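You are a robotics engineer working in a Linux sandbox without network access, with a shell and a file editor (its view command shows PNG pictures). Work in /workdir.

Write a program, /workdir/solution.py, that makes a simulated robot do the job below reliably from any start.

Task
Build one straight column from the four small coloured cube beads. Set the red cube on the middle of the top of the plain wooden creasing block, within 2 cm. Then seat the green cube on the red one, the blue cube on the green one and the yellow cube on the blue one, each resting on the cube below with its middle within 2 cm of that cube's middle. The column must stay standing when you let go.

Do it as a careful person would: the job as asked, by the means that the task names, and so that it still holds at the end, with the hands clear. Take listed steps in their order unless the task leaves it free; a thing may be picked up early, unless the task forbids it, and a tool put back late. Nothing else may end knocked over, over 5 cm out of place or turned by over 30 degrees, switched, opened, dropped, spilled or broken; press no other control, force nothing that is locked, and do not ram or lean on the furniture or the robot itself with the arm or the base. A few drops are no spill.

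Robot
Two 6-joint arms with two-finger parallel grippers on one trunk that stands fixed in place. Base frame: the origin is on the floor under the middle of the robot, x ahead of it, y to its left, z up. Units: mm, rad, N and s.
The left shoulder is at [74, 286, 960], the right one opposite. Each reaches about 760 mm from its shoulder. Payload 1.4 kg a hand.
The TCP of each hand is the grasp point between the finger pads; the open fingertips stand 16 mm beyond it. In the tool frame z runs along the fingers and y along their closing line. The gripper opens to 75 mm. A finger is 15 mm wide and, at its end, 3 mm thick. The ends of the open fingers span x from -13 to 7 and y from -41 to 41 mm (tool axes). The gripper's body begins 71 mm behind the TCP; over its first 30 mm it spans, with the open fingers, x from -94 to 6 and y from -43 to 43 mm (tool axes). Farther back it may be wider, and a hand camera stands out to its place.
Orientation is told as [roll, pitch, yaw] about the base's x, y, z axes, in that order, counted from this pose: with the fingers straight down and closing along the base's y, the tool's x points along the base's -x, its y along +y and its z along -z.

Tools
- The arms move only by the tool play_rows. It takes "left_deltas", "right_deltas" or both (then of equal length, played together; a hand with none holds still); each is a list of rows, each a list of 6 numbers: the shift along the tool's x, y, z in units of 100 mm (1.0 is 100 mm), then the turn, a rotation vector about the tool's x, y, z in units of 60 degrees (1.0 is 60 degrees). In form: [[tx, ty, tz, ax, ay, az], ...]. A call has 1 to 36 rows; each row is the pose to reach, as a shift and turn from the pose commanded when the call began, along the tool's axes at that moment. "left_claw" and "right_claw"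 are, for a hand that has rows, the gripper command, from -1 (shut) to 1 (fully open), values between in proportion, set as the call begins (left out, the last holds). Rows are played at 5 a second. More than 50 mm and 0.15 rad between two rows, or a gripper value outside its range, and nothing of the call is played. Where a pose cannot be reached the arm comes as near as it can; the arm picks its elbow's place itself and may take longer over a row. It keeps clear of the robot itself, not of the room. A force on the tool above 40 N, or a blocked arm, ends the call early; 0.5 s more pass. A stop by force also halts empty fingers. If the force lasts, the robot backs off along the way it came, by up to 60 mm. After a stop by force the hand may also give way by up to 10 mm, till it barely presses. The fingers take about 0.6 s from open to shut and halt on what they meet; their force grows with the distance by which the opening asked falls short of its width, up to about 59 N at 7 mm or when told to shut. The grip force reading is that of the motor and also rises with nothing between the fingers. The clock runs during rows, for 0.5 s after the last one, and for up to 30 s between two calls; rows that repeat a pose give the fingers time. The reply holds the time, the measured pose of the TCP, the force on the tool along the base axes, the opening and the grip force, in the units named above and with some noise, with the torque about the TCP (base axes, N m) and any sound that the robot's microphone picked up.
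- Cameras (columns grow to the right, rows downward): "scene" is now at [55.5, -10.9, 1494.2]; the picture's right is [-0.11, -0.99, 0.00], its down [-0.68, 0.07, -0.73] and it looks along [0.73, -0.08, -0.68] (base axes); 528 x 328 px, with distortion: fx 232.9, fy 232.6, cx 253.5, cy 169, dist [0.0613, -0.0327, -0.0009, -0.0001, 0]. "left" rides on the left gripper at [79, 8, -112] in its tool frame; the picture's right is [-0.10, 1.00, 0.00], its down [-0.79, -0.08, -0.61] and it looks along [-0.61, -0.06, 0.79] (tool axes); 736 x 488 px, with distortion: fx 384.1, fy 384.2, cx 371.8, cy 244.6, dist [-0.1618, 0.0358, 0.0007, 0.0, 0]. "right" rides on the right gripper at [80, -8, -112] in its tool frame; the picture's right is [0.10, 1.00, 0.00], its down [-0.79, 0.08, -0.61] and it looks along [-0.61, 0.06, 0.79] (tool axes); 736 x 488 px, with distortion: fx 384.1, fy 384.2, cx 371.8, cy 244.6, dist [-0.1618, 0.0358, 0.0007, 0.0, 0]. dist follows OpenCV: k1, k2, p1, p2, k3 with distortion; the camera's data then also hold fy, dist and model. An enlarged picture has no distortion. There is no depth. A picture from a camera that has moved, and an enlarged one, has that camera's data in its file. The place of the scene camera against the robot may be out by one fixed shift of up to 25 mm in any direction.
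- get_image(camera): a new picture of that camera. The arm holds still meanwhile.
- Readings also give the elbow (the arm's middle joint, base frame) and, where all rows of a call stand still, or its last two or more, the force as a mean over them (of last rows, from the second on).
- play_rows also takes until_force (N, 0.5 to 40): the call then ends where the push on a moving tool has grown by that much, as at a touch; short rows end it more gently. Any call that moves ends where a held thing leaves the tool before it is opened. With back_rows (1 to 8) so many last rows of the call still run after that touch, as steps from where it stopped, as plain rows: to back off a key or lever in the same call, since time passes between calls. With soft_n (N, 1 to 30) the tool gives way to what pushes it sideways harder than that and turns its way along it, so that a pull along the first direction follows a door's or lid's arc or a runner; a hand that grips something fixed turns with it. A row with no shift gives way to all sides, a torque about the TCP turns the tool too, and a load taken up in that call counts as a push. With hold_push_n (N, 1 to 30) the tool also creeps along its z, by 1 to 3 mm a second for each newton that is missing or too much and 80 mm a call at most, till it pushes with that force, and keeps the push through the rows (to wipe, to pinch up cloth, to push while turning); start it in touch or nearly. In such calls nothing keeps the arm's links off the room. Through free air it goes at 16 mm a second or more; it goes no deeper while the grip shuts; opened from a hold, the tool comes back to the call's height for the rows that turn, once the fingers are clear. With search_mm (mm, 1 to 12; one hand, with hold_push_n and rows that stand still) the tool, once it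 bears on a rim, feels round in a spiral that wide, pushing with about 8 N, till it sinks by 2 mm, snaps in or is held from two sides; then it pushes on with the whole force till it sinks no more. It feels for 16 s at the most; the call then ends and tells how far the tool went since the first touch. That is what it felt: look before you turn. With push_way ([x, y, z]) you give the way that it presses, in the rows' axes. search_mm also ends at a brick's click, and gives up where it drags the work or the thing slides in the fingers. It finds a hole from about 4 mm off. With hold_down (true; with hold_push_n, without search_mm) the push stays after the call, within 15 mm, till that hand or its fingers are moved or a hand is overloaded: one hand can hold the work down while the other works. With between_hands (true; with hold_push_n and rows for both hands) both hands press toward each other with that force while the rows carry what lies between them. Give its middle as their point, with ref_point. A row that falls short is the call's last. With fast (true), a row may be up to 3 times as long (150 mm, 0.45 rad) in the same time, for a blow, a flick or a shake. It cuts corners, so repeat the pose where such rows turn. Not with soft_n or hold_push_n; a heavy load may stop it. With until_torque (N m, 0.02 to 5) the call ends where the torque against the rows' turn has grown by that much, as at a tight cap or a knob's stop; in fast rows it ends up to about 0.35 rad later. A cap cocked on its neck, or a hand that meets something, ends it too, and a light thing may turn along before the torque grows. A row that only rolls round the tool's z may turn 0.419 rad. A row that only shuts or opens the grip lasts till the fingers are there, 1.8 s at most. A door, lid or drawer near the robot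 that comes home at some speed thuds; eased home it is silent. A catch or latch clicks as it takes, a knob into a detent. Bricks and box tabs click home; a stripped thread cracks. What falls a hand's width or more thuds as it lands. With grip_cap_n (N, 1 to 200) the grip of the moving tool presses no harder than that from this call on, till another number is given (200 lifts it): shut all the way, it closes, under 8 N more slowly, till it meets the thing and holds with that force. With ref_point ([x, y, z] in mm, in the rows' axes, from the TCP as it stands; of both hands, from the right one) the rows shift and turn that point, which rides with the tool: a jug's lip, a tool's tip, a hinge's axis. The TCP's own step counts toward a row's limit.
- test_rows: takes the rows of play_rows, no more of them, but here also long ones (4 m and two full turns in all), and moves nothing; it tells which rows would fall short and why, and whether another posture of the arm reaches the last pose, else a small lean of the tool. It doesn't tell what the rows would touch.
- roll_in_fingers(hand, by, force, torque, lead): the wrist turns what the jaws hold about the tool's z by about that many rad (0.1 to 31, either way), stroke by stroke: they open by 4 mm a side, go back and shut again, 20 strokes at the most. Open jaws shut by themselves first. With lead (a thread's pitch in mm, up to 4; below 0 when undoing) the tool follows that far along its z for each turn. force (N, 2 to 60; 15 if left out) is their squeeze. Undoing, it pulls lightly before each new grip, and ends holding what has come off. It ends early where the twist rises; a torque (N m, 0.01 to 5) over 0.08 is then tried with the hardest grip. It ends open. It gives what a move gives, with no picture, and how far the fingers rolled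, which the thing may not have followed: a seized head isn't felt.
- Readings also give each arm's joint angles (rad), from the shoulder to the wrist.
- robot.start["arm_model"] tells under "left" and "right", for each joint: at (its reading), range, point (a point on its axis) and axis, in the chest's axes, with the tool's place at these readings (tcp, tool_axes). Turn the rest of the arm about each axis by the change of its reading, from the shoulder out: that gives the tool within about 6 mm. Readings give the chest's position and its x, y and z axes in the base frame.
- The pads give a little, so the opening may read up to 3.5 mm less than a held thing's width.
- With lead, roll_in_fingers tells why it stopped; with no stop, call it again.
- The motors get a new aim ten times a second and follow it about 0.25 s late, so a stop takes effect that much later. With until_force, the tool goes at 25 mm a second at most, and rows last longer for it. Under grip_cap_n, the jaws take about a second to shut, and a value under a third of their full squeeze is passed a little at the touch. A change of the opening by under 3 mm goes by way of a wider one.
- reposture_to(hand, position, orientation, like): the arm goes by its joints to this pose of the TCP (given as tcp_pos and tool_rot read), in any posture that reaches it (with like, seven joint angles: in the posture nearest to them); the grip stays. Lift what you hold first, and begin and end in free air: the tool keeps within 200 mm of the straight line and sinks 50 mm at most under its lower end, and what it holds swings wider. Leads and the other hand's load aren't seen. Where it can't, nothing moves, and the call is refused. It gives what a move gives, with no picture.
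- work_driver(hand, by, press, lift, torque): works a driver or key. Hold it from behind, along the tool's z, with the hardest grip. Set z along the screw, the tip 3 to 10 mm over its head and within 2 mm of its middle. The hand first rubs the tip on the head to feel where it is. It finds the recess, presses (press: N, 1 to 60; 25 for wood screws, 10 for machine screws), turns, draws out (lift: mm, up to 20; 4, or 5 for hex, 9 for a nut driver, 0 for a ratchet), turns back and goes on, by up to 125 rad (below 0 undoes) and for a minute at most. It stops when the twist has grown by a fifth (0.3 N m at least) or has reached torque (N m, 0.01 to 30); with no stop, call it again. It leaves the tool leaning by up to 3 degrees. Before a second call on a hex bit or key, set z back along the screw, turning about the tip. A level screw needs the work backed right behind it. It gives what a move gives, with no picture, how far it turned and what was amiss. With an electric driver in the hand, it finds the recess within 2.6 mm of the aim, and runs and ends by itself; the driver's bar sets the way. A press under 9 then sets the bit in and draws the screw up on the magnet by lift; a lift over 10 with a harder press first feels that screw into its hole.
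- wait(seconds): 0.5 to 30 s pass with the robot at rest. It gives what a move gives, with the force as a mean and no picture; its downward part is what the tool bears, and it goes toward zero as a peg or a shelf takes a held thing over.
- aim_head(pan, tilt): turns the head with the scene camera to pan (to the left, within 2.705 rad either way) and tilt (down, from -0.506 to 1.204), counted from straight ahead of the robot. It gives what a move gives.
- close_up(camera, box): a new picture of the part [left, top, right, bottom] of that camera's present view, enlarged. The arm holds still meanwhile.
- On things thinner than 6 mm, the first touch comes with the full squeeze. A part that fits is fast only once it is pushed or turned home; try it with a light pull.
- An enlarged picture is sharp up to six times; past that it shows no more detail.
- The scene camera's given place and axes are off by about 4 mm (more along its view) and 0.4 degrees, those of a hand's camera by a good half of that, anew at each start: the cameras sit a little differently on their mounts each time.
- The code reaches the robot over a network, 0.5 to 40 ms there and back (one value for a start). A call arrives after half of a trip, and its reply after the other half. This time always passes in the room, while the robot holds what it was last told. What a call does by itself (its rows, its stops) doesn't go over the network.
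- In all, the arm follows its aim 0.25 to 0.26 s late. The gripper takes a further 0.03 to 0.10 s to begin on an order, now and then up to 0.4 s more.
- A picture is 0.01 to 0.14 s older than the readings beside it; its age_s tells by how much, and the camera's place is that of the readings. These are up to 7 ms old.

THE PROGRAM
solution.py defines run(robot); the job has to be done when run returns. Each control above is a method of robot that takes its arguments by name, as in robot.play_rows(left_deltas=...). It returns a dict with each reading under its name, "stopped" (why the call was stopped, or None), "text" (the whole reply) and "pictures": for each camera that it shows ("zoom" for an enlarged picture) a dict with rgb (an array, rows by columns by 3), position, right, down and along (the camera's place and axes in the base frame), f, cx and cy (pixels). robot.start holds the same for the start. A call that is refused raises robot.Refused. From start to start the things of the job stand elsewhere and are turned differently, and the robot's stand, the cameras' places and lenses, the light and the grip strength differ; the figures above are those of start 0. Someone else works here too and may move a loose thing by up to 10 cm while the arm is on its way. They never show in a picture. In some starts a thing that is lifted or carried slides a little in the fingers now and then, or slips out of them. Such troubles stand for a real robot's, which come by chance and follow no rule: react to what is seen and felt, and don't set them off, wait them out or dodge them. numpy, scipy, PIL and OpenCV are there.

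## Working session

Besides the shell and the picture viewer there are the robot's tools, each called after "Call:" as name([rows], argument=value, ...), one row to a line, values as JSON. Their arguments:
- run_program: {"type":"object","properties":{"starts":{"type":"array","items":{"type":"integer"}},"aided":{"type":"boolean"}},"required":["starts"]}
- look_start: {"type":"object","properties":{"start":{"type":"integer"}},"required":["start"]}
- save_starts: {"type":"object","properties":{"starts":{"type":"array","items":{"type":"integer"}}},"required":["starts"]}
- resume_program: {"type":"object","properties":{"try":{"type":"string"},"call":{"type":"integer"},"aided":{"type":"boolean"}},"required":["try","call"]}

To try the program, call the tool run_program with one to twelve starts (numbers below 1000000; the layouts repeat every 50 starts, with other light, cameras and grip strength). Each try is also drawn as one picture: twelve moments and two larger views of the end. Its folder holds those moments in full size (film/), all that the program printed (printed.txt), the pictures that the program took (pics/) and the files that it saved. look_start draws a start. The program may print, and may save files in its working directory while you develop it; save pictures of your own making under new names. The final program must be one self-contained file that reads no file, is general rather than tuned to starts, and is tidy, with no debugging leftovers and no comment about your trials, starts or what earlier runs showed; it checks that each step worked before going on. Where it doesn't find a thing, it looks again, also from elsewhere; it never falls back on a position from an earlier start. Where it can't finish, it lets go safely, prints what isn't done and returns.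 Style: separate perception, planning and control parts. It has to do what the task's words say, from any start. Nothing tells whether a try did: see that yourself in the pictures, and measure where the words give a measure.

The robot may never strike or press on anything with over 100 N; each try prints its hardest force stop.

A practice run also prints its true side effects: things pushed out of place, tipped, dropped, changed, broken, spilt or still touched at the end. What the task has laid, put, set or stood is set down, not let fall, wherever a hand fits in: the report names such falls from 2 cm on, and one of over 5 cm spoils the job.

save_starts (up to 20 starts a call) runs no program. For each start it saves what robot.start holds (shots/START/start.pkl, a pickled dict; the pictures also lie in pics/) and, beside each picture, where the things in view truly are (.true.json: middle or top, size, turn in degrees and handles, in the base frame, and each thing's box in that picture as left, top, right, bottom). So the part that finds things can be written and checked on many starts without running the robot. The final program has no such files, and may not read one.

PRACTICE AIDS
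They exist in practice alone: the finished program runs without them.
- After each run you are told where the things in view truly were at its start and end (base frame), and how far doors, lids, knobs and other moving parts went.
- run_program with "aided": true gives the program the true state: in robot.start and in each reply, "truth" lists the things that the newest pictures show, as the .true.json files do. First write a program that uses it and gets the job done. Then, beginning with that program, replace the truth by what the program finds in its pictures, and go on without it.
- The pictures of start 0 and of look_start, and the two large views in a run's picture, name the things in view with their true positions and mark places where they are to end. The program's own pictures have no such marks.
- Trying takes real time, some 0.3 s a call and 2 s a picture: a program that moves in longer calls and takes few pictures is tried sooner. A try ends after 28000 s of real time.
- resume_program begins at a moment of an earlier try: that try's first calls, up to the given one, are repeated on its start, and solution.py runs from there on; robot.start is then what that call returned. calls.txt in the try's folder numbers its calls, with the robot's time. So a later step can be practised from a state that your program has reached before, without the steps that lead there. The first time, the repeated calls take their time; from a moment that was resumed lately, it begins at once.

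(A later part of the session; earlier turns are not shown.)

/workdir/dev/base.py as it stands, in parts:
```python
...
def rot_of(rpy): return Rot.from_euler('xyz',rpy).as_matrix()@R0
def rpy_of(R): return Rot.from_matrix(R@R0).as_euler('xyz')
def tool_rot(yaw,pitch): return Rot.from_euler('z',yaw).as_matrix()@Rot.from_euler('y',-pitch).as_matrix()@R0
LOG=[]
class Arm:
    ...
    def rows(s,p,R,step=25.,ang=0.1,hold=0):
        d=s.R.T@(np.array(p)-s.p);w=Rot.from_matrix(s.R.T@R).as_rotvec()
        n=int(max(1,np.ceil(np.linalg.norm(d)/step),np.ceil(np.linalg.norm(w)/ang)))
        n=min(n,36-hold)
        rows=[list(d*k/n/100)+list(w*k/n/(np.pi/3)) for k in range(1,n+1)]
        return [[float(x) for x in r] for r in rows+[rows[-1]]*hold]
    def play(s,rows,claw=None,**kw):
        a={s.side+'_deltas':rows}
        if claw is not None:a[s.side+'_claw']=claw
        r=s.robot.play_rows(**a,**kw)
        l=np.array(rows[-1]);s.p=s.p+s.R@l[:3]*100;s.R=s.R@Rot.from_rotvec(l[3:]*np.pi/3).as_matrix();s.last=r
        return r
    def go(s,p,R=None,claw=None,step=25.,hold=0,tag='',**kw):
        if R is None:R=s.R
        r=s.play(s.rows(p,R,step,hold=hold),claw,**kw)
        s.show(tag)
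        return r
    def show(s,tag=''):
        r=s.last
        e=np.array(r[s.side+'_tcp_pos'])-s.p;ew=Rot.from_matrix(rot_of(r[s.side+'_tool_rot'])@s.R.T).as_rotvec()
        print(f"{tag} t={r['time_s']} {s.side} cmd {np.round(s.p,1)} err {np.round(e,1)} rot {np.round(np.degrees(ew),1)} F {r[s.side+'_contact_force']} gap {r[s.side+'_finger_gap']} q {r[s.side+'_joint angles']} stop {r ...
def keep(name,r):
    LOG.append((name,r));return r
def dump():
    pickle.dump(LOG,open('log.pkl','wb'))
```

```bash
cd /workdir; ls runs/003_start0 runs/003_start0/*/; cut -c1-330 runs/003_start0/printed.txt | head -120; head -20 runs/003_start0/calls.txt | cut -c1-200
```

```text
runs/003_start0:
calls.txt
film
film.png
log.pkl
pics
printed.txt
solution.py

runs/003_start0/film/:
00_0s.png
01_5s.png
02_7s.png
03_13s.png
04_18s.png
05_23s.png
06_23s.png
07_28s.png
08_33s.png
09_39s.png
10_44s.png
11_47s.png

runs/003_start0/pics/:
000_left.json
000_left.png
000_right.json
000_right.png
000_scene.json
000_scene.png
005_scene.json
005_scene.png
006_zoom.json
006_zoom.png
007_zoom.json
007_zoom.png
008_zoom.json
008_zoom.png
010_right.json
010_right.png
016_right.json
016_right.png
017_zoom.json
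017_zoom.png
 t=3.2 left cmd [330. 330. 980.] err [-2.   0.2  1.3] rot [ 0.1 -0.  -0.1] F [-6.5, -1.3, -3.1] gap 75.0 q [-0.096, 0.155, 0.0, 1.653, 1.333, 1.573, -0.096] stop None pics []
time_s: 3.2
left_tcp_pos: [328.0, 330.2, 981.3]
left_tool_rot: [0.002, 0.0, -0.002]
left_contact_force: [-6.5, -1.3, -3.1]
left_ft_torque: [0.03, -0.05, 0.03]
left_finger_gap: 75.0
left_grip_force: 0.0
left_joint angles: [-0.096, 0.155, 0.0, 1.653, 1.333, 1.573, -0.096]
left_elbow: [119.4, 306.7, 1221.3]
right_tcp_pos: [310.8, -243.6, 962.4]
right_tool_rot: [0.01, -0.005, 0.0]
right_contact_force: [-0.2, 0.3, -0.7]
right_ft_torque: [0.01, -0.02, 0.01]
right_finger_gap: 75.2
right_grip_force: 0.2
right_joint angles: [0.185, 0.101, 0.0, 1.787, 1.246, 1.562, 0.185]
right_elbow: [106.3, -291.6, 1221.4]
left joints allow a turn about the tool's z of: [2.094, -2.269]
chest position: [0.0, -0.1, 960.1]
chest axes: [[1.0, 0.0, 0.0], [0.0, 1.0, 0.0], [0.0, 0.0, 1.0]]
head pan, tilt: [-0.106, 0.749]
 t=5.4 right cmd [ 300. -430.  980.] err [-0.4  0.1  0.1] rot [-0.3 -0.2 -0. ] F [-4.8, 2.8, -2.7] gap 75.2 q [-0.428, 0.147, 0.0, 1.667, 1.323, 1.574, -0.428] stop None pics []
time_s: 6.6
left_tcp_pos: [328.3, 330.4, 981.6]
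left_tool_rot: [0.002, -0.002, 0.0]
left_contact_force: [-3.0, -1.6, -1.2]
left_ft_torque: [0.04, -0.02, 0.04]
left_finger_gap: 75.0
left_grip_force: 0.0
left_joint angles: [-0.096, 0.155, 0.0, 1.651, 1.333, 1.573, -0.096]
left_elbow: [118.8, 307.5, 1220.9]
right_tcp_pos: [299.7, -430.0, 980.1]
right_tool_rot: [-0.005, -0.004, 0.0]
right_contact_force: [-2.8, 2.3, -1.9]
right_ft_torque: [-0.04, -0.02, 0.0]
right_finger_gap: 75.2
right_grip_force: 0.0
right_joint angles: [-0.428, 0.147, 0.0, 1.667, 1.321, 1.574, -0.428]
right_elbow: [113.1, -323.7, 1221.9]
chest position: [0.0, -0.1, 960.1]
chest axes: [[1.0, 0.0, 0.0], [0.0, 1.0, 0.0], [0.0, 0.0, 1.0]]
head pan, tilt: [-0.101, 1.0] []
3.01 times; it has an f, cx and cy of its own {'position': array([  37.3,   -8.4, 1470.7]), 'right': array([-0.1004, -0.9949,  0.    ]), 'down': array([-0.8374,  0.0845, -0.54  ]), 'along': array([ 0.5373, -0.0542, -0.8417]), 'f': 700.4, 'cx': 162.4, 'cy': 265.1, 'age_s': 0.02, 'rgb': (328, 528, 3)}
5.98 times; it has an f, cx and cy of its own {'position': array([  37.3,   -8.4, 1470.7]), 'right': array([-0.1004, -0.9949,  0.    ]), 'down': array([-0.8374,  0.0845, -0.54  ]), 'along': array([ 0.5372, -0.0542, -0.8417]), 'f': 1393.2, 'cx': -35.8, 'cy': 292.3, 'age_s': 0.037, 'rgb': (328, 528, 3)}
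4.11 times; it has an f, cx and cy of its own {'position': array([  37.3,   -8.4, 1470.7]), 'right': array([-0.1004, -0.9949,  0.    ]), 'down': array([-0.8374,  0.0845, -0.54  ]), 'along': array([ 0.5372, -0.0542, -0.8417]), 'f': 957.3, 'cx': 74.1, 'cy': 200.8, 'age_s': 0.034, 'rgb': (328, 528, 3)}
 t=9.8 right cmd [ 416. -156.  850.] err [-1.3 -2.1  2.3] rot [ 0.2 -0.   0. ] F [-5.3, -1.6, -0.5] gap 30.8 q [0.377, 0.489, 0.0, 1.716, 0.737, 1.583, 0.075] stop None pics []
 t=11.0 right cmd [ 416. -156.  800.] err [4.4 0.2 4.2] rot [ 0.4 -0.5  0. ] F [-1.3, -1.1, 1.7] gap 30.8 q [0.377, 0.585, 0.0, 1.777, 0.571, 1.583, 0.077] stop None pics []
wait t=12.6 right cmd [ 416. -156.  800.] err [4.4 0.2 4.2] rot [ 0.4 -0.5  0. ] F [0.9, 0.0, 0.9] gap 30.8 q [0.377, 0.585, 0.0, 1.777, 0.571, 1.583, 0.077] stop None pics []
wait t=14.1 right cmd [ 416. -156.  800.] err [4.3 0.2 4.1] rot [ 0.4 -0.5  0. ] F [0.8, 0.1, 0.5] gap 30.8 q [0.377, 0.585, 0.0, 1.777, 0.571, 1.583, 0.077] stop None pics []
wait t=15.6 right cmd [ 416. -156.  800.] err [4.2 0.1 4. ] rot [ 0.4 -0.4  0. ] F [0.0, 0.3, 1.8] gap 30.8 q [0.377, 0.585, 0.0, 1.777, 0.571, 1.583, 0.077] stop None pics []
3.85 times; it has an f, cx and cy of its own {'position': array([ 326. , -193.6,  896.5]), 'right': array([-0.3859,  0.9223, -0.018 ]), 'down': array([0.5899, 0.2618, 0.7638]), 'along': array([ 0.7092,  0.2841, -0.6452]), 'f': 1479.6, 'cx': 367.1, 'cy': 534.7, 'age_s': 0.039, 'rgb': (486, 736, 3)}
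ax0 t=16.4 right cmd [ 417.5 -156.   800. ] err [2.2 0.2 3.4] rot [ 0.3 -0.4  0. ] F [-2.1, -2.2, 0.4] gap 30.8 q [0.379, 0.586, 0.0, 1.777, 0.571, 1.583, 0.077] stop None pics []
ax0 t=17.2 right cmd [ 419. -156.  800.] err [ 0.1 -0.6  2. ] rot [ 0.3 -0.2 -0.1] F [-6.4, -2.8, 1.3] gap 30.8 q [0.377, 0.59, 0.0, 1.777, 0.571, 1.583, 0.077] stop None pics []
ax0 t=17.9 right cmd [ 420.5 -156.   800. ] err [-0.6  0.2  2.4] rot [ 0.3 -0.2  0. ] F [-4.1, -1.3, 0.5] gap 30.8 q [0.377, 0.593, 0.0, 1.772, 0.574, 1.583, 0.077] stop None pics []
ax0 t=18.7 right cmd [ 422. -156.  800.] err [0.2 0.3 2.7] rot [ 0.3 -0.3 -0.1] F [-4.1, -1.2, 0.9] gap 30.8 q [0.375, 0.597, 0.0, 1.763, 0.576, 1.583, 0.075] stop None pics []
ax0 t=19.4 right cmd [ 423.5 -156.   800. ] err [-0.2  0.1  2.4] rot [ 0.3 -0.3 -0.1] F [-6.9, -2.6, 1.6] gap 30.8 q [0.374, 0.6, 0.0, 1.756, 0.579, 1.583, 0.075] stop None pics []
ax0 t=20.1 right cmd [ 425. -156.  800.] err [-0.1  0.7  2.1] rot [ 0.3 -0.2 -0. ] F [-4.3, -1.8, 0.4] gap 30.8 q [0.375, 0.607, 0.0, 1.747, 0.583, 1.583, 0.075] stop None pics []
ax0 t=20.9 right cmd [ 423.5 -156.   800. ] err [1.5 0.8 2.2] rot [ 0.3 -0.3 -0. ] F [-0.4, -0.4, 0.0] gap 30.8 q [0.375, 0.607, 0.0, 1.747, 0.583, 1.583, 0.075] stop None pics []
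ax0 t=21.6 right cmd [ 422. -156.  800.] err [1.6 1.2 1.5] rot [ 0.3 -0.1 -0.1] F [2.3, 0.4, -0.1] gap 30.8 q [0.377, 0.607, 0.0, 1.749, 0.583, 1.583, 0.077] stop None pics []
ax0 t=22.4 right cmd [ 420.5 -156.   800. ] err [0.7 0.6 0.3] rot [0.2 0.2 0. ] F [3.1, 1.4, 0.3] gap 30.8 q [0.377, 0.607, 0.0, 1.756, 0.583, 1.583, 0.077] stop None pics []
ax0 t=23.1 right cmd [ 419. -156.  800.] err [ 0.6  0.1 -0.7] rot [0.1 0.4 0. ] F [6.5, 1.4, -0.9] gap 30.8 q [0.377, 0.606, 0.0, 1.763, 0.581, 1.583, 0.077] stop None pics []
ax0 t=23.8 right cmd [ 417.5 -156.   800. ] err [ 1.3  0.1 -2. ] rot [0.  0.5 0. ] F [3.2, 0.3, -0.4] gap 30.8 q [0.377, 0.607, 0.0, 1.766, 0.578, 1.583, 0.077] stop None pics []
ax0 t=24.6 right cmd [ 416. -156.  800.] err [ 0.9 -0.7 -3.6] rot [-0.1  0.7  0. ] F [3.7, 1.3, -0.8] gap 30.8 q [0.379, 0.606, 0.0, 1.775, 0.572, 1.583, 0.077] stop None pics []
ax0 t=25.3 right cmd [ 414.5 -156.   800. ] err [ 0.4 -1.6 -4.2] rot [-0.1  0.9  0. ] F [4.1, 0.7, -1.4] gap 30.8 q [0.379, 0.602, 0.0, 1.785, 0.569, 1.583, 0.077] stop None pics []
ax0 t=26.1 right cmd [ 413. -156.  800.] err [-0.1 -1.7 -4. ] rot [-0.1  0.7  0. ] F [4.3, 0.8, -0.7] gap 30.8 q [0.379, 0.597, 0.0, 1.794, 0.565, 1.583, 0.079] stop None pics []
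ax1 t=26.8 right cmd [ 413.  -154.5  800. ] err [-0.6 -1.8 -3.9] rot [-0.1  0.9  0. ] F [3.7, 2.4, -1.0] gap 30.8 q [0.384, 0.597, 0.0, 1.794, 0.565, 1.583, 0.08] stop None pics []
ax1 t=27.5 right cmd [ 413. -153.  800.] err [-1.3 -2.  -4. ] rot [-0.1  0.9  0. ] F [2.0, 0.7, -0.6] gap 30.8 q [0.386, 0.597, 0.0, 1.794, 0.565, 1.583, 0.084] stop None pics []
ax1 t=28.3 right cmd [ 413.  -151.5  800. ] err [-1.7 -2.4 -3.7] rot [-0.1  0.9  0. ] F [1.7, -1.2, -0.1] gap 30.8 q [0.389, 0.597, 0.0, 1.794, 0.565, 1.583, 0.087] stop None pics []
ax1 t=29.0 right cmd [ 413. -150.  800.] err [-2.2 -2.  -4. ] rot [-0.1  0.9  0. ] F [-0.8, -0.8, -0.9] gap 30.8 q [0.394, 0.597, 0.0, 1.792, 0.567, 1.583, 0.093] stop None pics []
ax1 t=29.7 right cmd [ 413.  -148.5  800. ] err [-2.5 -2.7 -3.8] rot [0.  0.8 0.1] F [0.1, -0.8, -0.3] gap 30.8 q [0.396, 0.597, 0.0, 1.792, 0.565, 1.583, 0.094] stop None pics []
ax1 t=30.5 right cmd [ 413. -147.  800.] err [-2.2 -2.4 -3.1] rot [0.1 0.7 0.1] F [-1.3, -1.7, -0.1] gap 30.8 q [0.4, 0.597, 0.0, 1.789, 0.569, 1.583, 0.096] stop None pics []
ax1 t=31.2 right cmd [ 413.  -148.5  800. ] err [-2.1 -1.  -3. ] rot [0.1 0.7 0.1] F [0.7, 0.1, -1.4] gap 30.8 q [0.4, 0.597, 0.0, 1.789, 0.569, 1.583, 0.096] stop None pics []
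ax1 t=31.9 right cmd [ 413. -150.  800.] err [-1.5 -0.4 -2.6] rot [ 0.1  0.7 -0. ] F [4.1, 1.5, -1.0] gap 30.8 q [0.396, 0.595, 0.0, 1.789, 0.569, 1.583, 0.096] stop None pics []
ax1 t=32.7 right cmd [ 413.  -151.5  800. ] err [-1.1  0.2 -2.7] rot [ 0.1  0.7 -0. ] F [2.5, 0.5, -0.5] gap 30.8 q [0.394, 0.597, 0.0, 1.789, 0.569, 1.583, 0.094] stop None pics []
ax1 t=33.4 right cmd [ 413. -153.  800.] err [-1.2  1.3 -2.8] rot [ 0.1  0.7 -0. ] F [3.5, 2.0, -1.4] gap 30.8 q [0.394, 0.595, 0.0, 1.789, 0.569, 1.583, 0.094] stop None pics []
ax1 t=34.2 right cmd [ 413.  -154.5  800. ] err [-2.5  1.6 -3.7] rot [ 0.   0.9 -0. ] F [3.4, 2.6, -1.1] gap 30.8 q [0.393, 0.593, 0.0, 1.796, 0.565, 1.583, 0.093] stop None pics []
ax1 t=34.9 right cmd [ 413. -156.  800.] err [-2.2  1.7 -3.1] rot [-0.   0.8 -0. ] F [6.0, 2.7, -2.1] gap 30.8 q [0.389, 0.593, 0.0, 1.798, 0.565, 1.583, 0.089] stop None pics []
ax1 t=35.6 right cmd [ 413.  -157.5  800. ] err [-1.5  1.  -3.4] rot [-0.   0.8 -0. ] F [3.6, 3.0, 0.2] gap 30.8 q [0.384, 0.593, 0.0, 1.798, 0.565, 1.583, 0.084] stop None pics []
ax1 t=36.4 right cmd [ 413. -159.  800.] err [-1.3  1.8 -3.4] rot [-0.   0.8 -0. ] F [5.3, 2.7, -2.3] gap 30.8 q [0.38, 0.592, 0.0, 1.799, 0.565, 1.583, 0.082] stop None pics []
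ax2 t=37.1 right cmd [ 413.  -159.   801.5] err [-1.   1.5 -3.4] rot [-0.   0.7 -0. ] F [4.2, 2.0, -1.1] gap 30.8 q [0.38, 0.586, 0.0, 1.799, 0.565, 1.583, 0.08] stop None pics []
ax2 t=37.9 right cmd [ 413. -159.  803.] err [-0.8  1.6 -4.1] rot [-0.   0.6 -0. ] F [2.6, 1.5, -1.9] gap 30.8 q [0.38, 0.585, 0.0, 1.799, 0.567, 1.583, 0.08] stop None pics []
ax2 t=38.6 right cmd [ 413.  -159.   804.5] err [-2.2  1.1 -5.6] rot [-0.1  0.9 -0.1] F [1.0, 0.4, -2.1] gap 30.8 q [0.38, 0.585, 0.0, 1.799, 0.572, 1.583, 0.08] stop None pics []
ax2 t=39.3 right cmd [ 413. -159.  806.] err [-2.2  0.7 -5.2] rot [-0.1  0.9 -0.1] F [2.2, 2.4, -2.8] gap 30.8 q [0.38, 0.579, 0.0, 1.799, 0.578, 1.583, 0.08] stop None pics []
ax2 t=40.1 right cmd [ 413.  -159.   807.5] err [-3.1  0.3 -6.4] rot [-0.2  1.  -0.1] F [-0.4, 0.6, -3.4] gap 30.8 q [0.38, 0.579, 0.0, 1.799, 0.583, 1.583, 0.08] stop None pics []
ax2 t=40.8 right cmd [ 413. -159.  809.] err [-3.8  0.4 -6.3] rot [-0.2  1.1 -0.1] F [-0.4, 0.0, -3.0] gap 30.8 q [0.38, 0.574, 0.0, 1.799, 0.588, 1.583, 0.08] stop None pics []
ax2 t=41.5 right cmd [ 413.  -159.   807.5] err [-3.8  0.3 -4.9] rot [-0.2  1.1 -0.1] F [-0.8, -0.5, -1.1] gap 30.8 q [0.38, 0.574, 0.0, 1.799, 0.588, 1.583, 0.08] stop None pics []
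ax2 t=42.3 right cmd [ 413. -159.  806.] err [-2.9  0.2 -3.7] rot [-0.2  1.  -0.1] F [1.4, 0.6, -0.3] gap 30.8 q [0.38, 0.576, 0.0, 1.799, 0.585, 1.583, 0.08] stop None pics []
ax2 t=43.0 right cmd [ 413.  -159.   804.5] err [-2.   0.9 -2. ] rot [-0.   0.7 -0.1] F [-1.6, 0.2, -0.6] gap 30.8 q [0.38, 0.576, 0.0, 1.799, 0.579, 1.583, 0.08] stop None pics []
ax2 t=43.8 right cmd [ 413. -159.  803.] err [-1.5  1.1 -0.5] rot [-0.   0.6 -0.1] F [-0.1, 0.2, -0.6] gap 30.8 q [0.38, 0.576, 0.0, 1.799, 0.578, 1.583, 0.08] stop None pics []
ax2 t=44.5 right cmd [ 413.  -159.   801.5] err [-0.4  1.5  0.7] rot [ 0.1  0.3 -0.1] F [2.5, 1.4, 0.3] gap 30.8 q [0.38, 0.576, 0.0, 1.799, 0.572, 1.583, 0.08] stop None pics []
ax2 t=45.2 right cmd [ 413. -159.  800.] err [1.  2.1 2.1] rot [ 0.2 -0.  -0. ] F [0.5, 0.3, 0.3] gap 30.8 q [0.38, 0.576, 0.0, 1.799, 0.565, 1.583, 0.08] stop None pics []
ax2 t=46.0 right cmd [ 413.  -159.   798.5] err [1.6 2.2 3.5] rot [ 0.2 -0.1 -0. ] F [0.0, 1.1, 1.7] gap 30.8 q [0.38, 0.576, 0.0, 1.799, 0.562, 1.583, 0.08] stop None pics []
ax2 t=46.7 right cmd [ 413. -159.  797.] err [2.5 2.3 4.6] rot [ 0.3 -0.3 -0. ] F [1.1, 0.7, 1.7] gap 30.8 q [0.379, 0.578, 0.0, 1.801, 0.557, 1.583, 0.08] stop None pics []
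1 3.2 s play_rows
2 5.4 s play_rows
3 6.6 s aim_head
4 6.6 s get_image
5 6.6 s close_up
6 6.7 s close_up
7 6.7 s close_up
8 9.8 s play_rows
9 9.9 s get_image
10 11.0 s play_rows
11 12.6 s wait
12 14.1 s wait
13 15.6 s wait
14 15.6 s get_image
15 15.7 s close_up
16 16.4 s play_rows
17 17.2 s play_rows
18 17.9 s play_rows
19 18.7 s play_rows
20 19.4 s play_rows
```

```bash
cd /workdir/runs/003_start0/pics; python3 -c "
import cv2,numpy as np
a=[cv2.imread(f) for f in ['005_scene.png','006_zoom.png','007_zoom.png','008_zoom.png']]
top=np.hstack(a[:3])
b=[cv2.resize(cv2.imread(f),(792,525)) for f in ['016_right.png','017_zoom.png']]
cv2.imwrite('/workdir/dev/v.png',np.vstack([top,np.hstack(b)]))
"
```

```text
(no output)
```

View /workdir/dev/v.png

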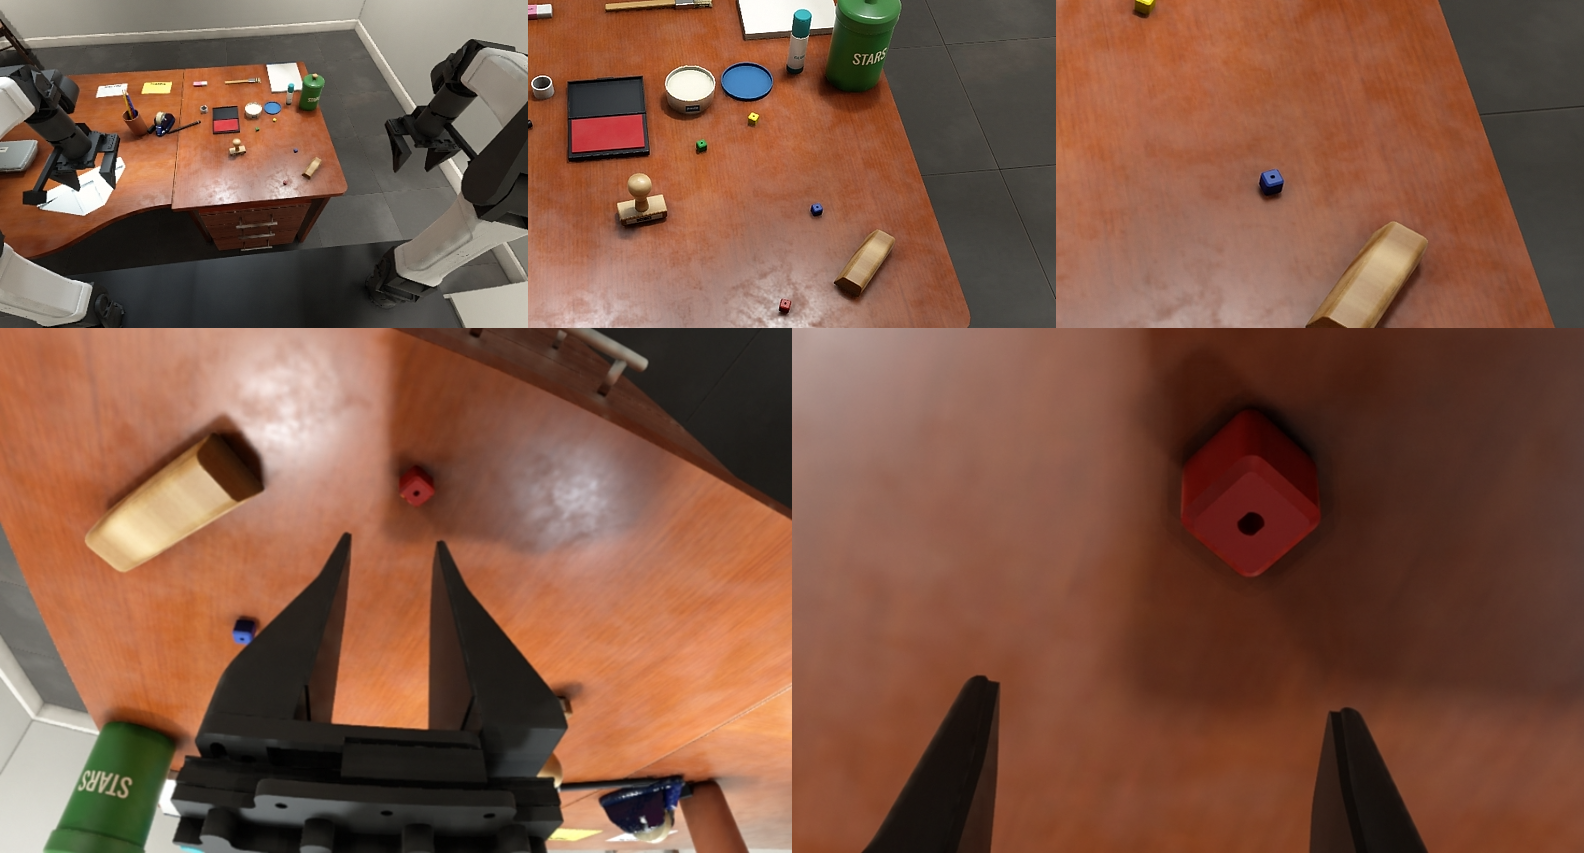

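View /workdir/runs/003_start0/film.png

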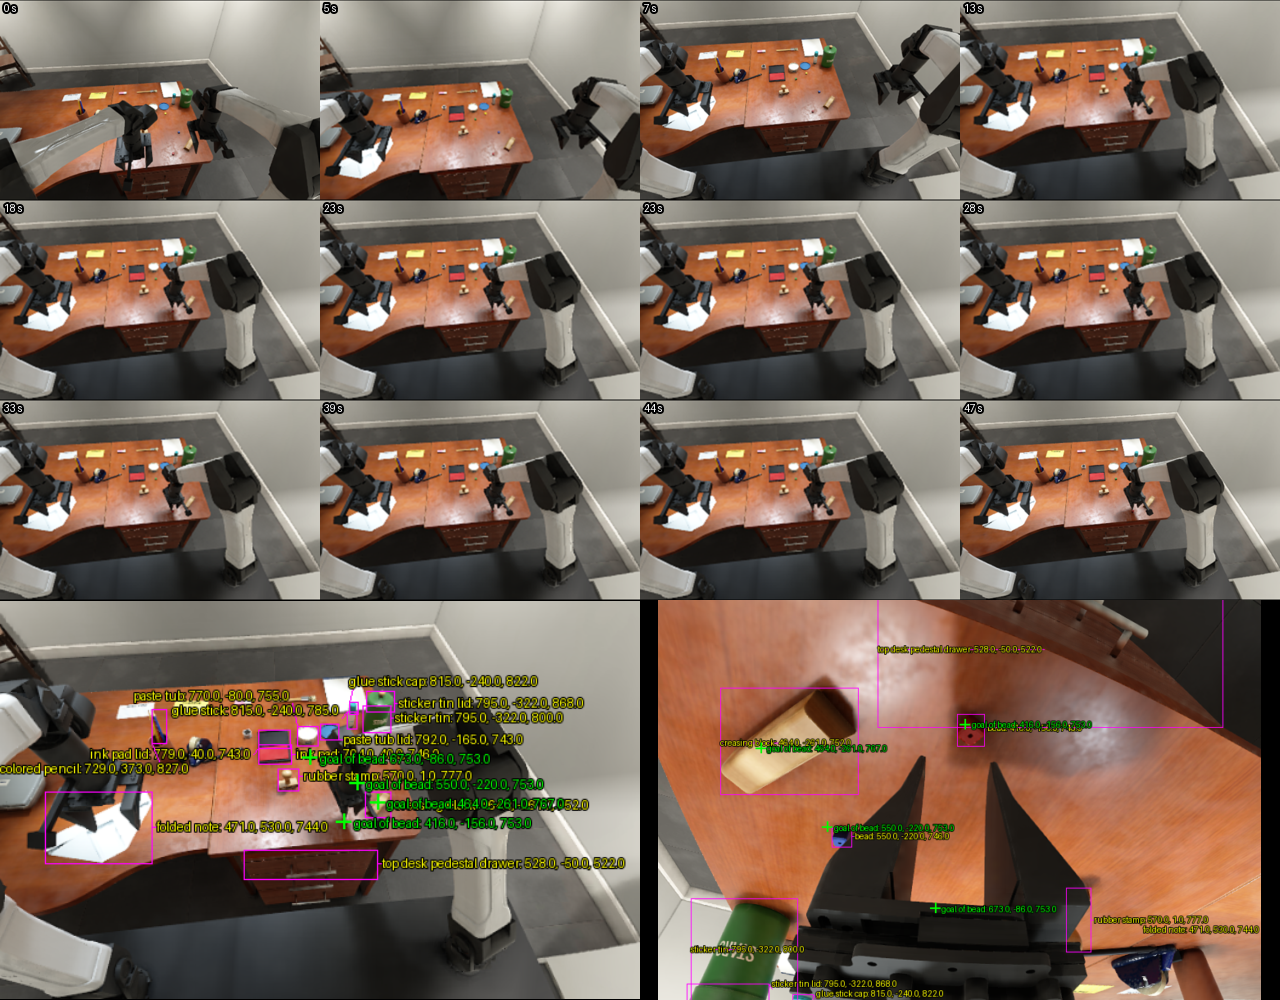

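```bash
cd /workdir; cat >> dev/base.py <<'EOF'
class Kin:
    def __init__(s,start,side):
        m=start['arm_model'][side];k=[0,1,3,4,5,6]
        A=np.array(start['chest axes']).T;c=np.array(start['chest position'])
        A=np.eye(3);c=np.array([0,0,960.])
        s.at=np.array(m['at'])[k];s.lim=np.array(m['range'])[k]
        s.pt=np.array(m['point'])[k]@A.T+c;ax=np.array(m['axis'])[k]@A.T;s.ax=ax/np.linalg.norm(ax,axis=1)[:,None]
        s.p0=A@np.array(m['tcp'])+c;s.R0=Rot.from_matrix(A@np.array(m['tool_axes']).T).as_matrix()
    def fk(s,q):
        R=np.eye(3);t=np.zeros(3);P=[];Ax=[]
        for i in range(6):
            P.append(R@s.pt[i]+t);Ax.append(R@s.ax[i])
            Ri=cv2.Rodrigues(s.ax[i]*(q[i]-s.at[i]))[0]
            t=t+R@(s.pt[i]-Ri@s.pt[i]);R=R@Ri
        p=R@s.p0+t;P=np.array(P);Ax=np.array(Ax)
        return p,R@s.R0,np.vstack([np.cross(Ax,p-P).T,Ax.T])
    def ik(s,p,R,q):
        q=np.array(q,float)
        for _ in range(50):
            pp,RR,J=s.fk(q)
            e=np.r_[(p-pp)/300,cv2.Rodrigues(R@RR.T)[0].ravel()];J[:3]/=300
            if np.abs(e).max()<1e-6:break
            d=np.linalg.solve(J.T@J+1e-6*np.eye(6),J.T@e);q=np.clip(q+d*min(1,0.3/np.abs(d).max()),*s.lim.T)
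        return q,np.abs(e).max()
def qread(r,side): return np.array(r[side+'_joint angles'])[[0,1,3,4,5,6]]
EOF
cat > dev/e2.py <<'EOF'
def run(robot):
    L=Arm(robot,'left');R=Arm(robot,'right');K=Kin(robot.start,'right')
    keep('start',robot.start)
    r=L.go([330,330,980],tool_rot(0,0))
    # side view of hand
    v=np.array([.7071,0,-.7071]);y=-v;z=np.array([0,1.,0]);x=np.cross(y,z)
    robot.aim_head(pan=-0.1,tilt=0.785)
    for yy in (y,-y):
        Rr=np.c_[np.cross(yy,z),yy,z]
        try:
            r=robot.reposture_to(hand='right',position=[370,40,1130],orientation=list(map(float,rpy_of(Rr))))
            R.p=np.array([370,40,1130.]);R.R=Rr;R.last=r;R.show('side');keep('side',r)
            keep('z',robot.close_up(camera='scene',box=[180,110,356,220]))
            keep('z',robot.close_up(camera='scene',box=[190,145,278,200]))
            break
        except robot.Refused as e: print('refused',e)
    Rr=tool_rot(0.3,0.3)
    r=robot.reposture_to(hand='right',position=[416,-156,900],orientation=list(map(float,rpy_of(Rr))));R.p=np.array([416,-156,900.]);R.R=Rr;R.last=r;R.show('back')
    robot.aim_head(pan=-0.1,tilt=1.0)
    # block views
    for yaw,pit,p in [(-0.733,0.0,[464,-261,810]),(0.838,0.0,[464,-261,810]),(0.838,0.6,[464,-261,810])]:
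        R.go([p[0],p[1],860],tool_rot(yaw,pit),claw=1)
        keep('blk',R.go(p))
        keep('blk',robot.get_image(camera='right'))
        keep('blk',robot.close_up(camera='right',box=[210,10,530,222]))
    R.go([416,-156,860],tool_rot(0.3,0.3),claw=-0.2)
    R.go([416,-156,790])
    q0,_=K.ik(R.p,R.R,qread(R.last,'right'))
    for j in range(6):
        for k,d in enumerate([1,2,3,4,5,6,5,4,3,2,1,0,-1,-2,-3,-4,-5,-6,-5,-4,-3,-2,-1,0]):
            q=q0.copy();q[j]+=d*0.004
            p,RR,_=K.fk(q)
            r=R.play(R.rows(p,RR));LOG.append(('id',dict(j=j,q=q,r=r)))
            if k%3==2: LOG.append(('idpic',robot.get_image(camera='right')))
    dump()
EOF
cat dev/base.py dev/e2.py > solution.py
```

```text
(no output)
```

Call:
run_program(starts=[0], aided=true)

```text
start 0: the program ran to its end; ended at 131 s after 213 calls; force stops 0; side effects: none; picture: runs/004_start0/film.png
truly, at the start (base frame, mm): bead middle [416.0, -156.0, 746.0], turned -24.0 degrees; creasing block middle [464.0, -261.0, 752.0], turned 138.0 degrees; bead middle [673.0, -86.0, 746.0], turned -69.0 degrees; bead middle [550.0, -220.0, 746.0], turned 102.0 degrees; bead middle [715.0, -163.0, 746.0], turned -126.0 degrees; rubber stamp middle [570.0, 1.0, 777.0], turned -82.0 degrees
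truly, at the end (base frame, mm): bead middle [416.0, -156.0, 746.0], turned -24.0 degrees; creasing block middle [464.0, -261.0, 752.0], turned 138.0 degrees; bead middle [673.0, -86.0, 746.0], turned -69.0 degrees; bead middle [550.0, -220.0, 746.0], turned 102.0 degrees; rubber stamp middle [570.0, 1.0, 777.0], turned -82.0 degrees; top desk pedestal drawer middle [528.0, -50.0, 522.0], slid to 0.0 (shut 0.0, open 325.0); folded note middle [471.0, 530.0, 744.0]; ink pad middle [704.0, 40.0, 746.0], turned -90.0 degrees; paste tub middle [770.0, -80.0, 755.0], turned -90.0 degrees; paste tub lid middle [792.0, -165.0, 743.0], turned -90.0 degrees; glue stick middle [815.0, -240.0, 785.0], turned -80.0 degrees; glue stick cap middle [815.0, -240.0, 822.0], turned -80.0 degrees; sticker tin middle [795.0, -322.0, 800.0], turned -80.0 degrees; sticker tin lid middle [795.0, -322.0, 868.0], turned -80.0 degrees; ink pad lid middle [779.0, 40.0, 743.0], turned to 178.0 degrees (shut 0.0, open 178.0); colored pencil middle [729.0, 373.0, 827.0], turned -91.0 degrees
truly, parts that move: top desk pedestal drawer slides from 0 (shut) to 325 (open) mm: 0 at the start, 0 to 0 on the way, 0 at the end; ink pad lid turns from 0 (shut) to 178 (open) degrees: 178 at the start, 178 to 178 on the way, 178 at the end
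 t=3.2 left cmd [330. 330. 980.] err [-2.   0.2  1.3] rot [ 0.1 -0.  -0.1] F [-6.5, -1.3, -3.1] gap 75.0 q [-0.096, 0.155, 0.0, 1.653, 1.333, 1.573, -0.096] stop None pics []
side t=5.6 right cmd [ 370.   40. 1130.] err [ 1.1 -0.3  4.8] rot [ 0.3 -1.  -0.6] F [2.8, 1.3, 2.2] gap 75.2 q [0.471, 0.157, 0.0, 1.878, -0.473, 0.482, 0.777] stop None pics []
back t=6.9 right cmd [ 416. -156.  900.] err [-4.3  0.6 -0.3] rot [ 0.4  0.4 -0. ] F [-3.7, 0.5, -1.8] gap 75.2 q [0.387, 0.344, 0.0, 1.731, 0.771, 1.59, 0.087] stop None pics []
 t=10.8 right cmd [ 464. -261.  860.] err [-1.  -0.2  2.5] rot [-0.3 -0.4  0.4] F [-8.3, 0.2, -0.2] gap 75.2 q [0.024, 0.696, 0.0, 1.353, 1.087, 1.576, 0.75] stop None pics []
 t=11.7 right cmd [ 464. -261.  810.] err [4.5 0.6 5.9] rot [-0.3 -1.   0.4] F [-1.0, 0.1, 2.8] gap 75.2 q [0.026, 0.766, 0.0, 1.424, 0.935, 1.576, 0.75] stop None pics []
 t=15.5 right cmd [ 464. -261.  860.] err [ 0.6 -1.5 -4.3] rot [-0.1  0.5 -0.6] F [6.5, 1.1, 0.3] gap 75.2 q [0.159, 0.735, 0.0, 1.316, 1.098, 1.571, -0.667] stop None pics []
 t=16.5 right cmd [ 464. -261.  810.] err [3.7 0.2 7.1] rot [ 0.2 -1.1 -0.5] F [-0.1, -0.8, 1.3] gap 75.2 q [0.162, 0.77, 0.0, 1.414, 0.941, 1.571, -0.667] stop None pics []
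 t=18.3 right cmd [ 464. -261.  860.] err [-1.   0.2 -3.2] rot [-0.5  0.6 -0. ] F [6.1, -1.2, 0.1] gap 75.2 q [-0.007, 0.365, 0.0, 1.937, 0.424, 1.143, -0.752] stop None pics []
 t=19.2 right cmd [ 464. -261.  810.] err [2.8 0.  5.2] rot [-0.4 -0.6 -0.1] F [0.3, -0.1, 1.7] gap 75.2 q [-0.007, 0.45, 0.0, 2.016, 0.239, 1.141, -0.752] stop None pics []
 t=21.3 right cmd [ 416. -156.  860.] err [ 0.5 -1.1  1.9] rot [ 0.2 -0.1  0.2] F [-1.2, -1.8, -0.6] gap 30.8 q [0.382, 0.396, 0.0, 1.819, 0.623, 1.592, 0.075] stop None pics []
 t=22.4 right cmd [ 416. -156.  790.] err [3.4 0.6 3.9] rot [ 0.3 -0.5  0. ] F [1.2, 0.1, 1.7] gap 30.8 q [0.384, 0.534, 0.0, 1.92, 0.379, 1.593, 0.079] stop None pics []
```

```bash
cd /workdir; ls runs
```

```text
003_start0
004_start0
```

```bash
cd /workdir; ls runs/004_start0/pics | grep png | head -12; cat > dev/an2.py <<'EOF'
import sys;sys.path.insert(0,'dev')
from base import *
log=pickle.load(open('runs/004_start0/log.pkl','rb'))
z=[r['pictures']['zoom']['rgb'] for n,r in log if n=='z']
b=[r['pictures']['zoom']['rgb'] for n,r in log if n=='blk' and 'zoom' in r.get('pictures',{})]
top=np.hstack([cv2.resize(i,(1056,656),interpolation=cv2.INTER_CUBIC) for i in z])
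top=(255*(top/255.)**0.6).astype(np.uint8)
bot=np.hstack([cv2.resize(i,(704,467)) for i in b])
cv2.imwrite('dev/v.png',np.vstack([top,bot])[:,:,::-1])
K=Kin(log[0][1],'right')
for j in range(6):
    print('joint',j)
    rows=[d for n,d in log if n=='id' and d['j']==j]
    out=[]
    for d in rows:
        r=d['r'];q,_=K.ik(np.array(r['right_tcp_pos']),rot_of(r['right_tool_rot']),d['q'])
        out.append(np.r_[(d['q']-rows[-1]['q'])[j],(q-rows[-1]['q']),(qread(r,'right')-rows[-1]['q'])[j]]*1000)
    out=np.array(out);np.set_printoptions(linewidth=200,suppress=True,precision=1)
    print(' cmd',out[:,0]);print(' ik ',out[:,1+j]);print(' rd ',out[:,7]);print(' others range',np.ptp(out[:,1:7],axis=0),'last',out[-1,1:7])
EOF
python3 dev/an2.py
```

```text
000_left.png
000_right.png
000_scene.png
005_zoom.png
006_zoom.png
012_right.png
013_zoom.png
017_right.png
018_zoom.png
021_right.png
022_zoom.png
029_right.png
joint 0
 cmd [  4.   8.  12.  16.  20.  24.  20.  16.  12.   8.   4.   0.  -4.  -8. -12. -16. -20. -24. -20. -16. -12.  -8.  -4.   0.]
 ik  [  1.    2.4   7.2  11.6  14.1  18.4  17.2  16.   11.9  10.5   7.2   2.4   2.   -6.6 -10.6 -14.7 -16.4 -19.6 -18.7 -15.9 -14.7 -13.8  -8.9  -5.9]
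 rd  [  1.   3.   7.  12.  15.  19.  17.  15.  12.  10.   8.   3.   1.  -6. -11. -14. -18. -19. -19. -16. -14. -12.  -9.  -6.]
 others range [38.   4.  14.5 14.   4.5  4.7] last [-5.9 -3.2  2.6  2.6 -0.4 -0.9]
joint 1
 cmd [  4.   8.  12.  16.  20.  24.  20.  16.  12.   8.   4.   0.  -4.  -8. -12. -16. -20. -24. -20. -16. -12.  -8.  -4.   0.]
 ik  [ -3.4  -3.    0.2   6.5   7.4  18.6  18.7  17.1  17.8  17.6  16.4  16.6  11.8   8.9   0.1   0.3  -4.5  -9.2 -11.4 -11.1 -10.9  -9.8  -9.5 -10.9]
 rd  [ -2.7  -2.7   0.3   6.3   7.3  18.3  18.3  18.3  18.3  18.3  16.3  16.3  11.3   9.3   0.3   0.3  -4.7  -9.7 -11.7 -11.7 -11.7  -9.7  -9.7  -9.7]
 others range [ 5.3 30.1  8.8 11.8  4.8  2.1] last [ -0.9 -10.9   4.6  -2.7   0.5  -1.1]
joint 2
 cmd [  4.   8.  12.  16.  20.  24.  20.  16.  12.   8.   4.   0.  -4.  -8. -12. -16. -20. -24. -20. -16. -12.  -8.  -4.   0.]
 ik  [  4.1   9.1   9.5  10.9   9.9  12.   12.7  14.8  15.7  15.2   5.8   1.9   0.1   0.4  -4.  -13.1 -23.3 -26.5 -24.5 -23.1 -13.8  -9.2  -4.9  -3.2]
 rd  [  2.6   7.6   7.6  11.6  11.6  13.6  13.6  13.6  13.6  13.6   4.6   2.6  -0.4  -0.4  -6.4 -13.4 -23.4 -27.4 -25.4 -21.4 -13.4  -7.4  -6.4  -2.4]
 others range [ 3.9  8.3 42.2 15.2  4.5  2.7] last [ 0.3 -2.1 -3.2  0.5  2.5  0.2]
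joint 3
 cmd [  4.   8.  12.  16.  20.  24.  20.  16.  12.   8.   4.   0.  -4.  -8. -12. -16. -20. -24. -20. -16. -12.  -8.  -4.   0.]
 ik  [ -0.5   3.    3.8  16.9  17.3  16.9  17.9  13.2  12.6  12.5  -1.   -1.9   1.2   1.8 -12.  -15.4 -12.6 -28.6 -26.2 -21.9 -21.4 -17.9 -12.1  -8.9]
 rd  [  0.4   4.4   4.4  16.4  18.4  16.4  16.4  14.4  14.4  12.4  -0.6   0.4   0.4   0.4 -13.6 -13.6 -13.6 -28.6 -27.6 -21.6 -20.6 -18.6 -13.6  -7.6]
 others range [ 4.9  2.4  5.6 46.6  3.2  3.2] last [-1.3 -2.   3.9 -8.9  0.5 -0.5]
joint 4
 cmd [  4.   8.  12.  16.  20.  24.  20.  16.  12.   8.   4.   0.  -4.  -8. -12. -16. -20. -24. -20. -16. -12.  -8.  -4.   0.]
 ik  [  2.3   3.    5.1   9.    8.8  21.5  21.5  21.8  12.7  12.4   9.9   5.4   3.4  -7.   -7.   -6.5 -13.5 -18.4 -18.4 -17.5 -11.3 -11.2  -8.6  -4.6]
 rd  [  2.7   2.7   5.7   7.7   7.7  21.7  21.7  21.7  10.7  12.7   9.7   5.7   2.7  -8.3  -6.3  -6.3 -13.3 -18.3 -18.3 -18.3 -11.3 -11.3  -8.3  -6.3]
 others range [ 4.4  2.7  5.9 11.8 40.3  5.2] last [-1.  -2.  -0.4 -3.  -4.6 -0.1]
joint 5
 cmd [  4.   8.  12.  16.  20.  24.  20.  16.  12.   8.   4.   0.  -4.  -8. -12. -16. -20. -24. -20. -16. -12.  -8.  -4.   0.]
 ik  [  0.2   5.3   6.8   7.3  12.9  18.3  18.3  18.4  14.3  14.3  13.5   7.1   5.7   4.7 -10.9 -12.1 -10.6 -10.6 -10.6 -10.6 -10.3 -10.3  -6.2  -6.2]
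 rd  [ -0.2   4.8   6.8   6.8  13.8  18.8  18.8  18.8  15.8  15.8  15.8   6.8   4.8   3.8 -10.2 -12.2 -10.2 -10.2 -10.2 -10.2 -10.2 -10.2  -5.2  -5.2]
 others range [ 4.1  2.3  3.6  5.1  8.4 30.5] last [-0.4 -0.9  0.3 -1.4  0.3 -6.2]
```

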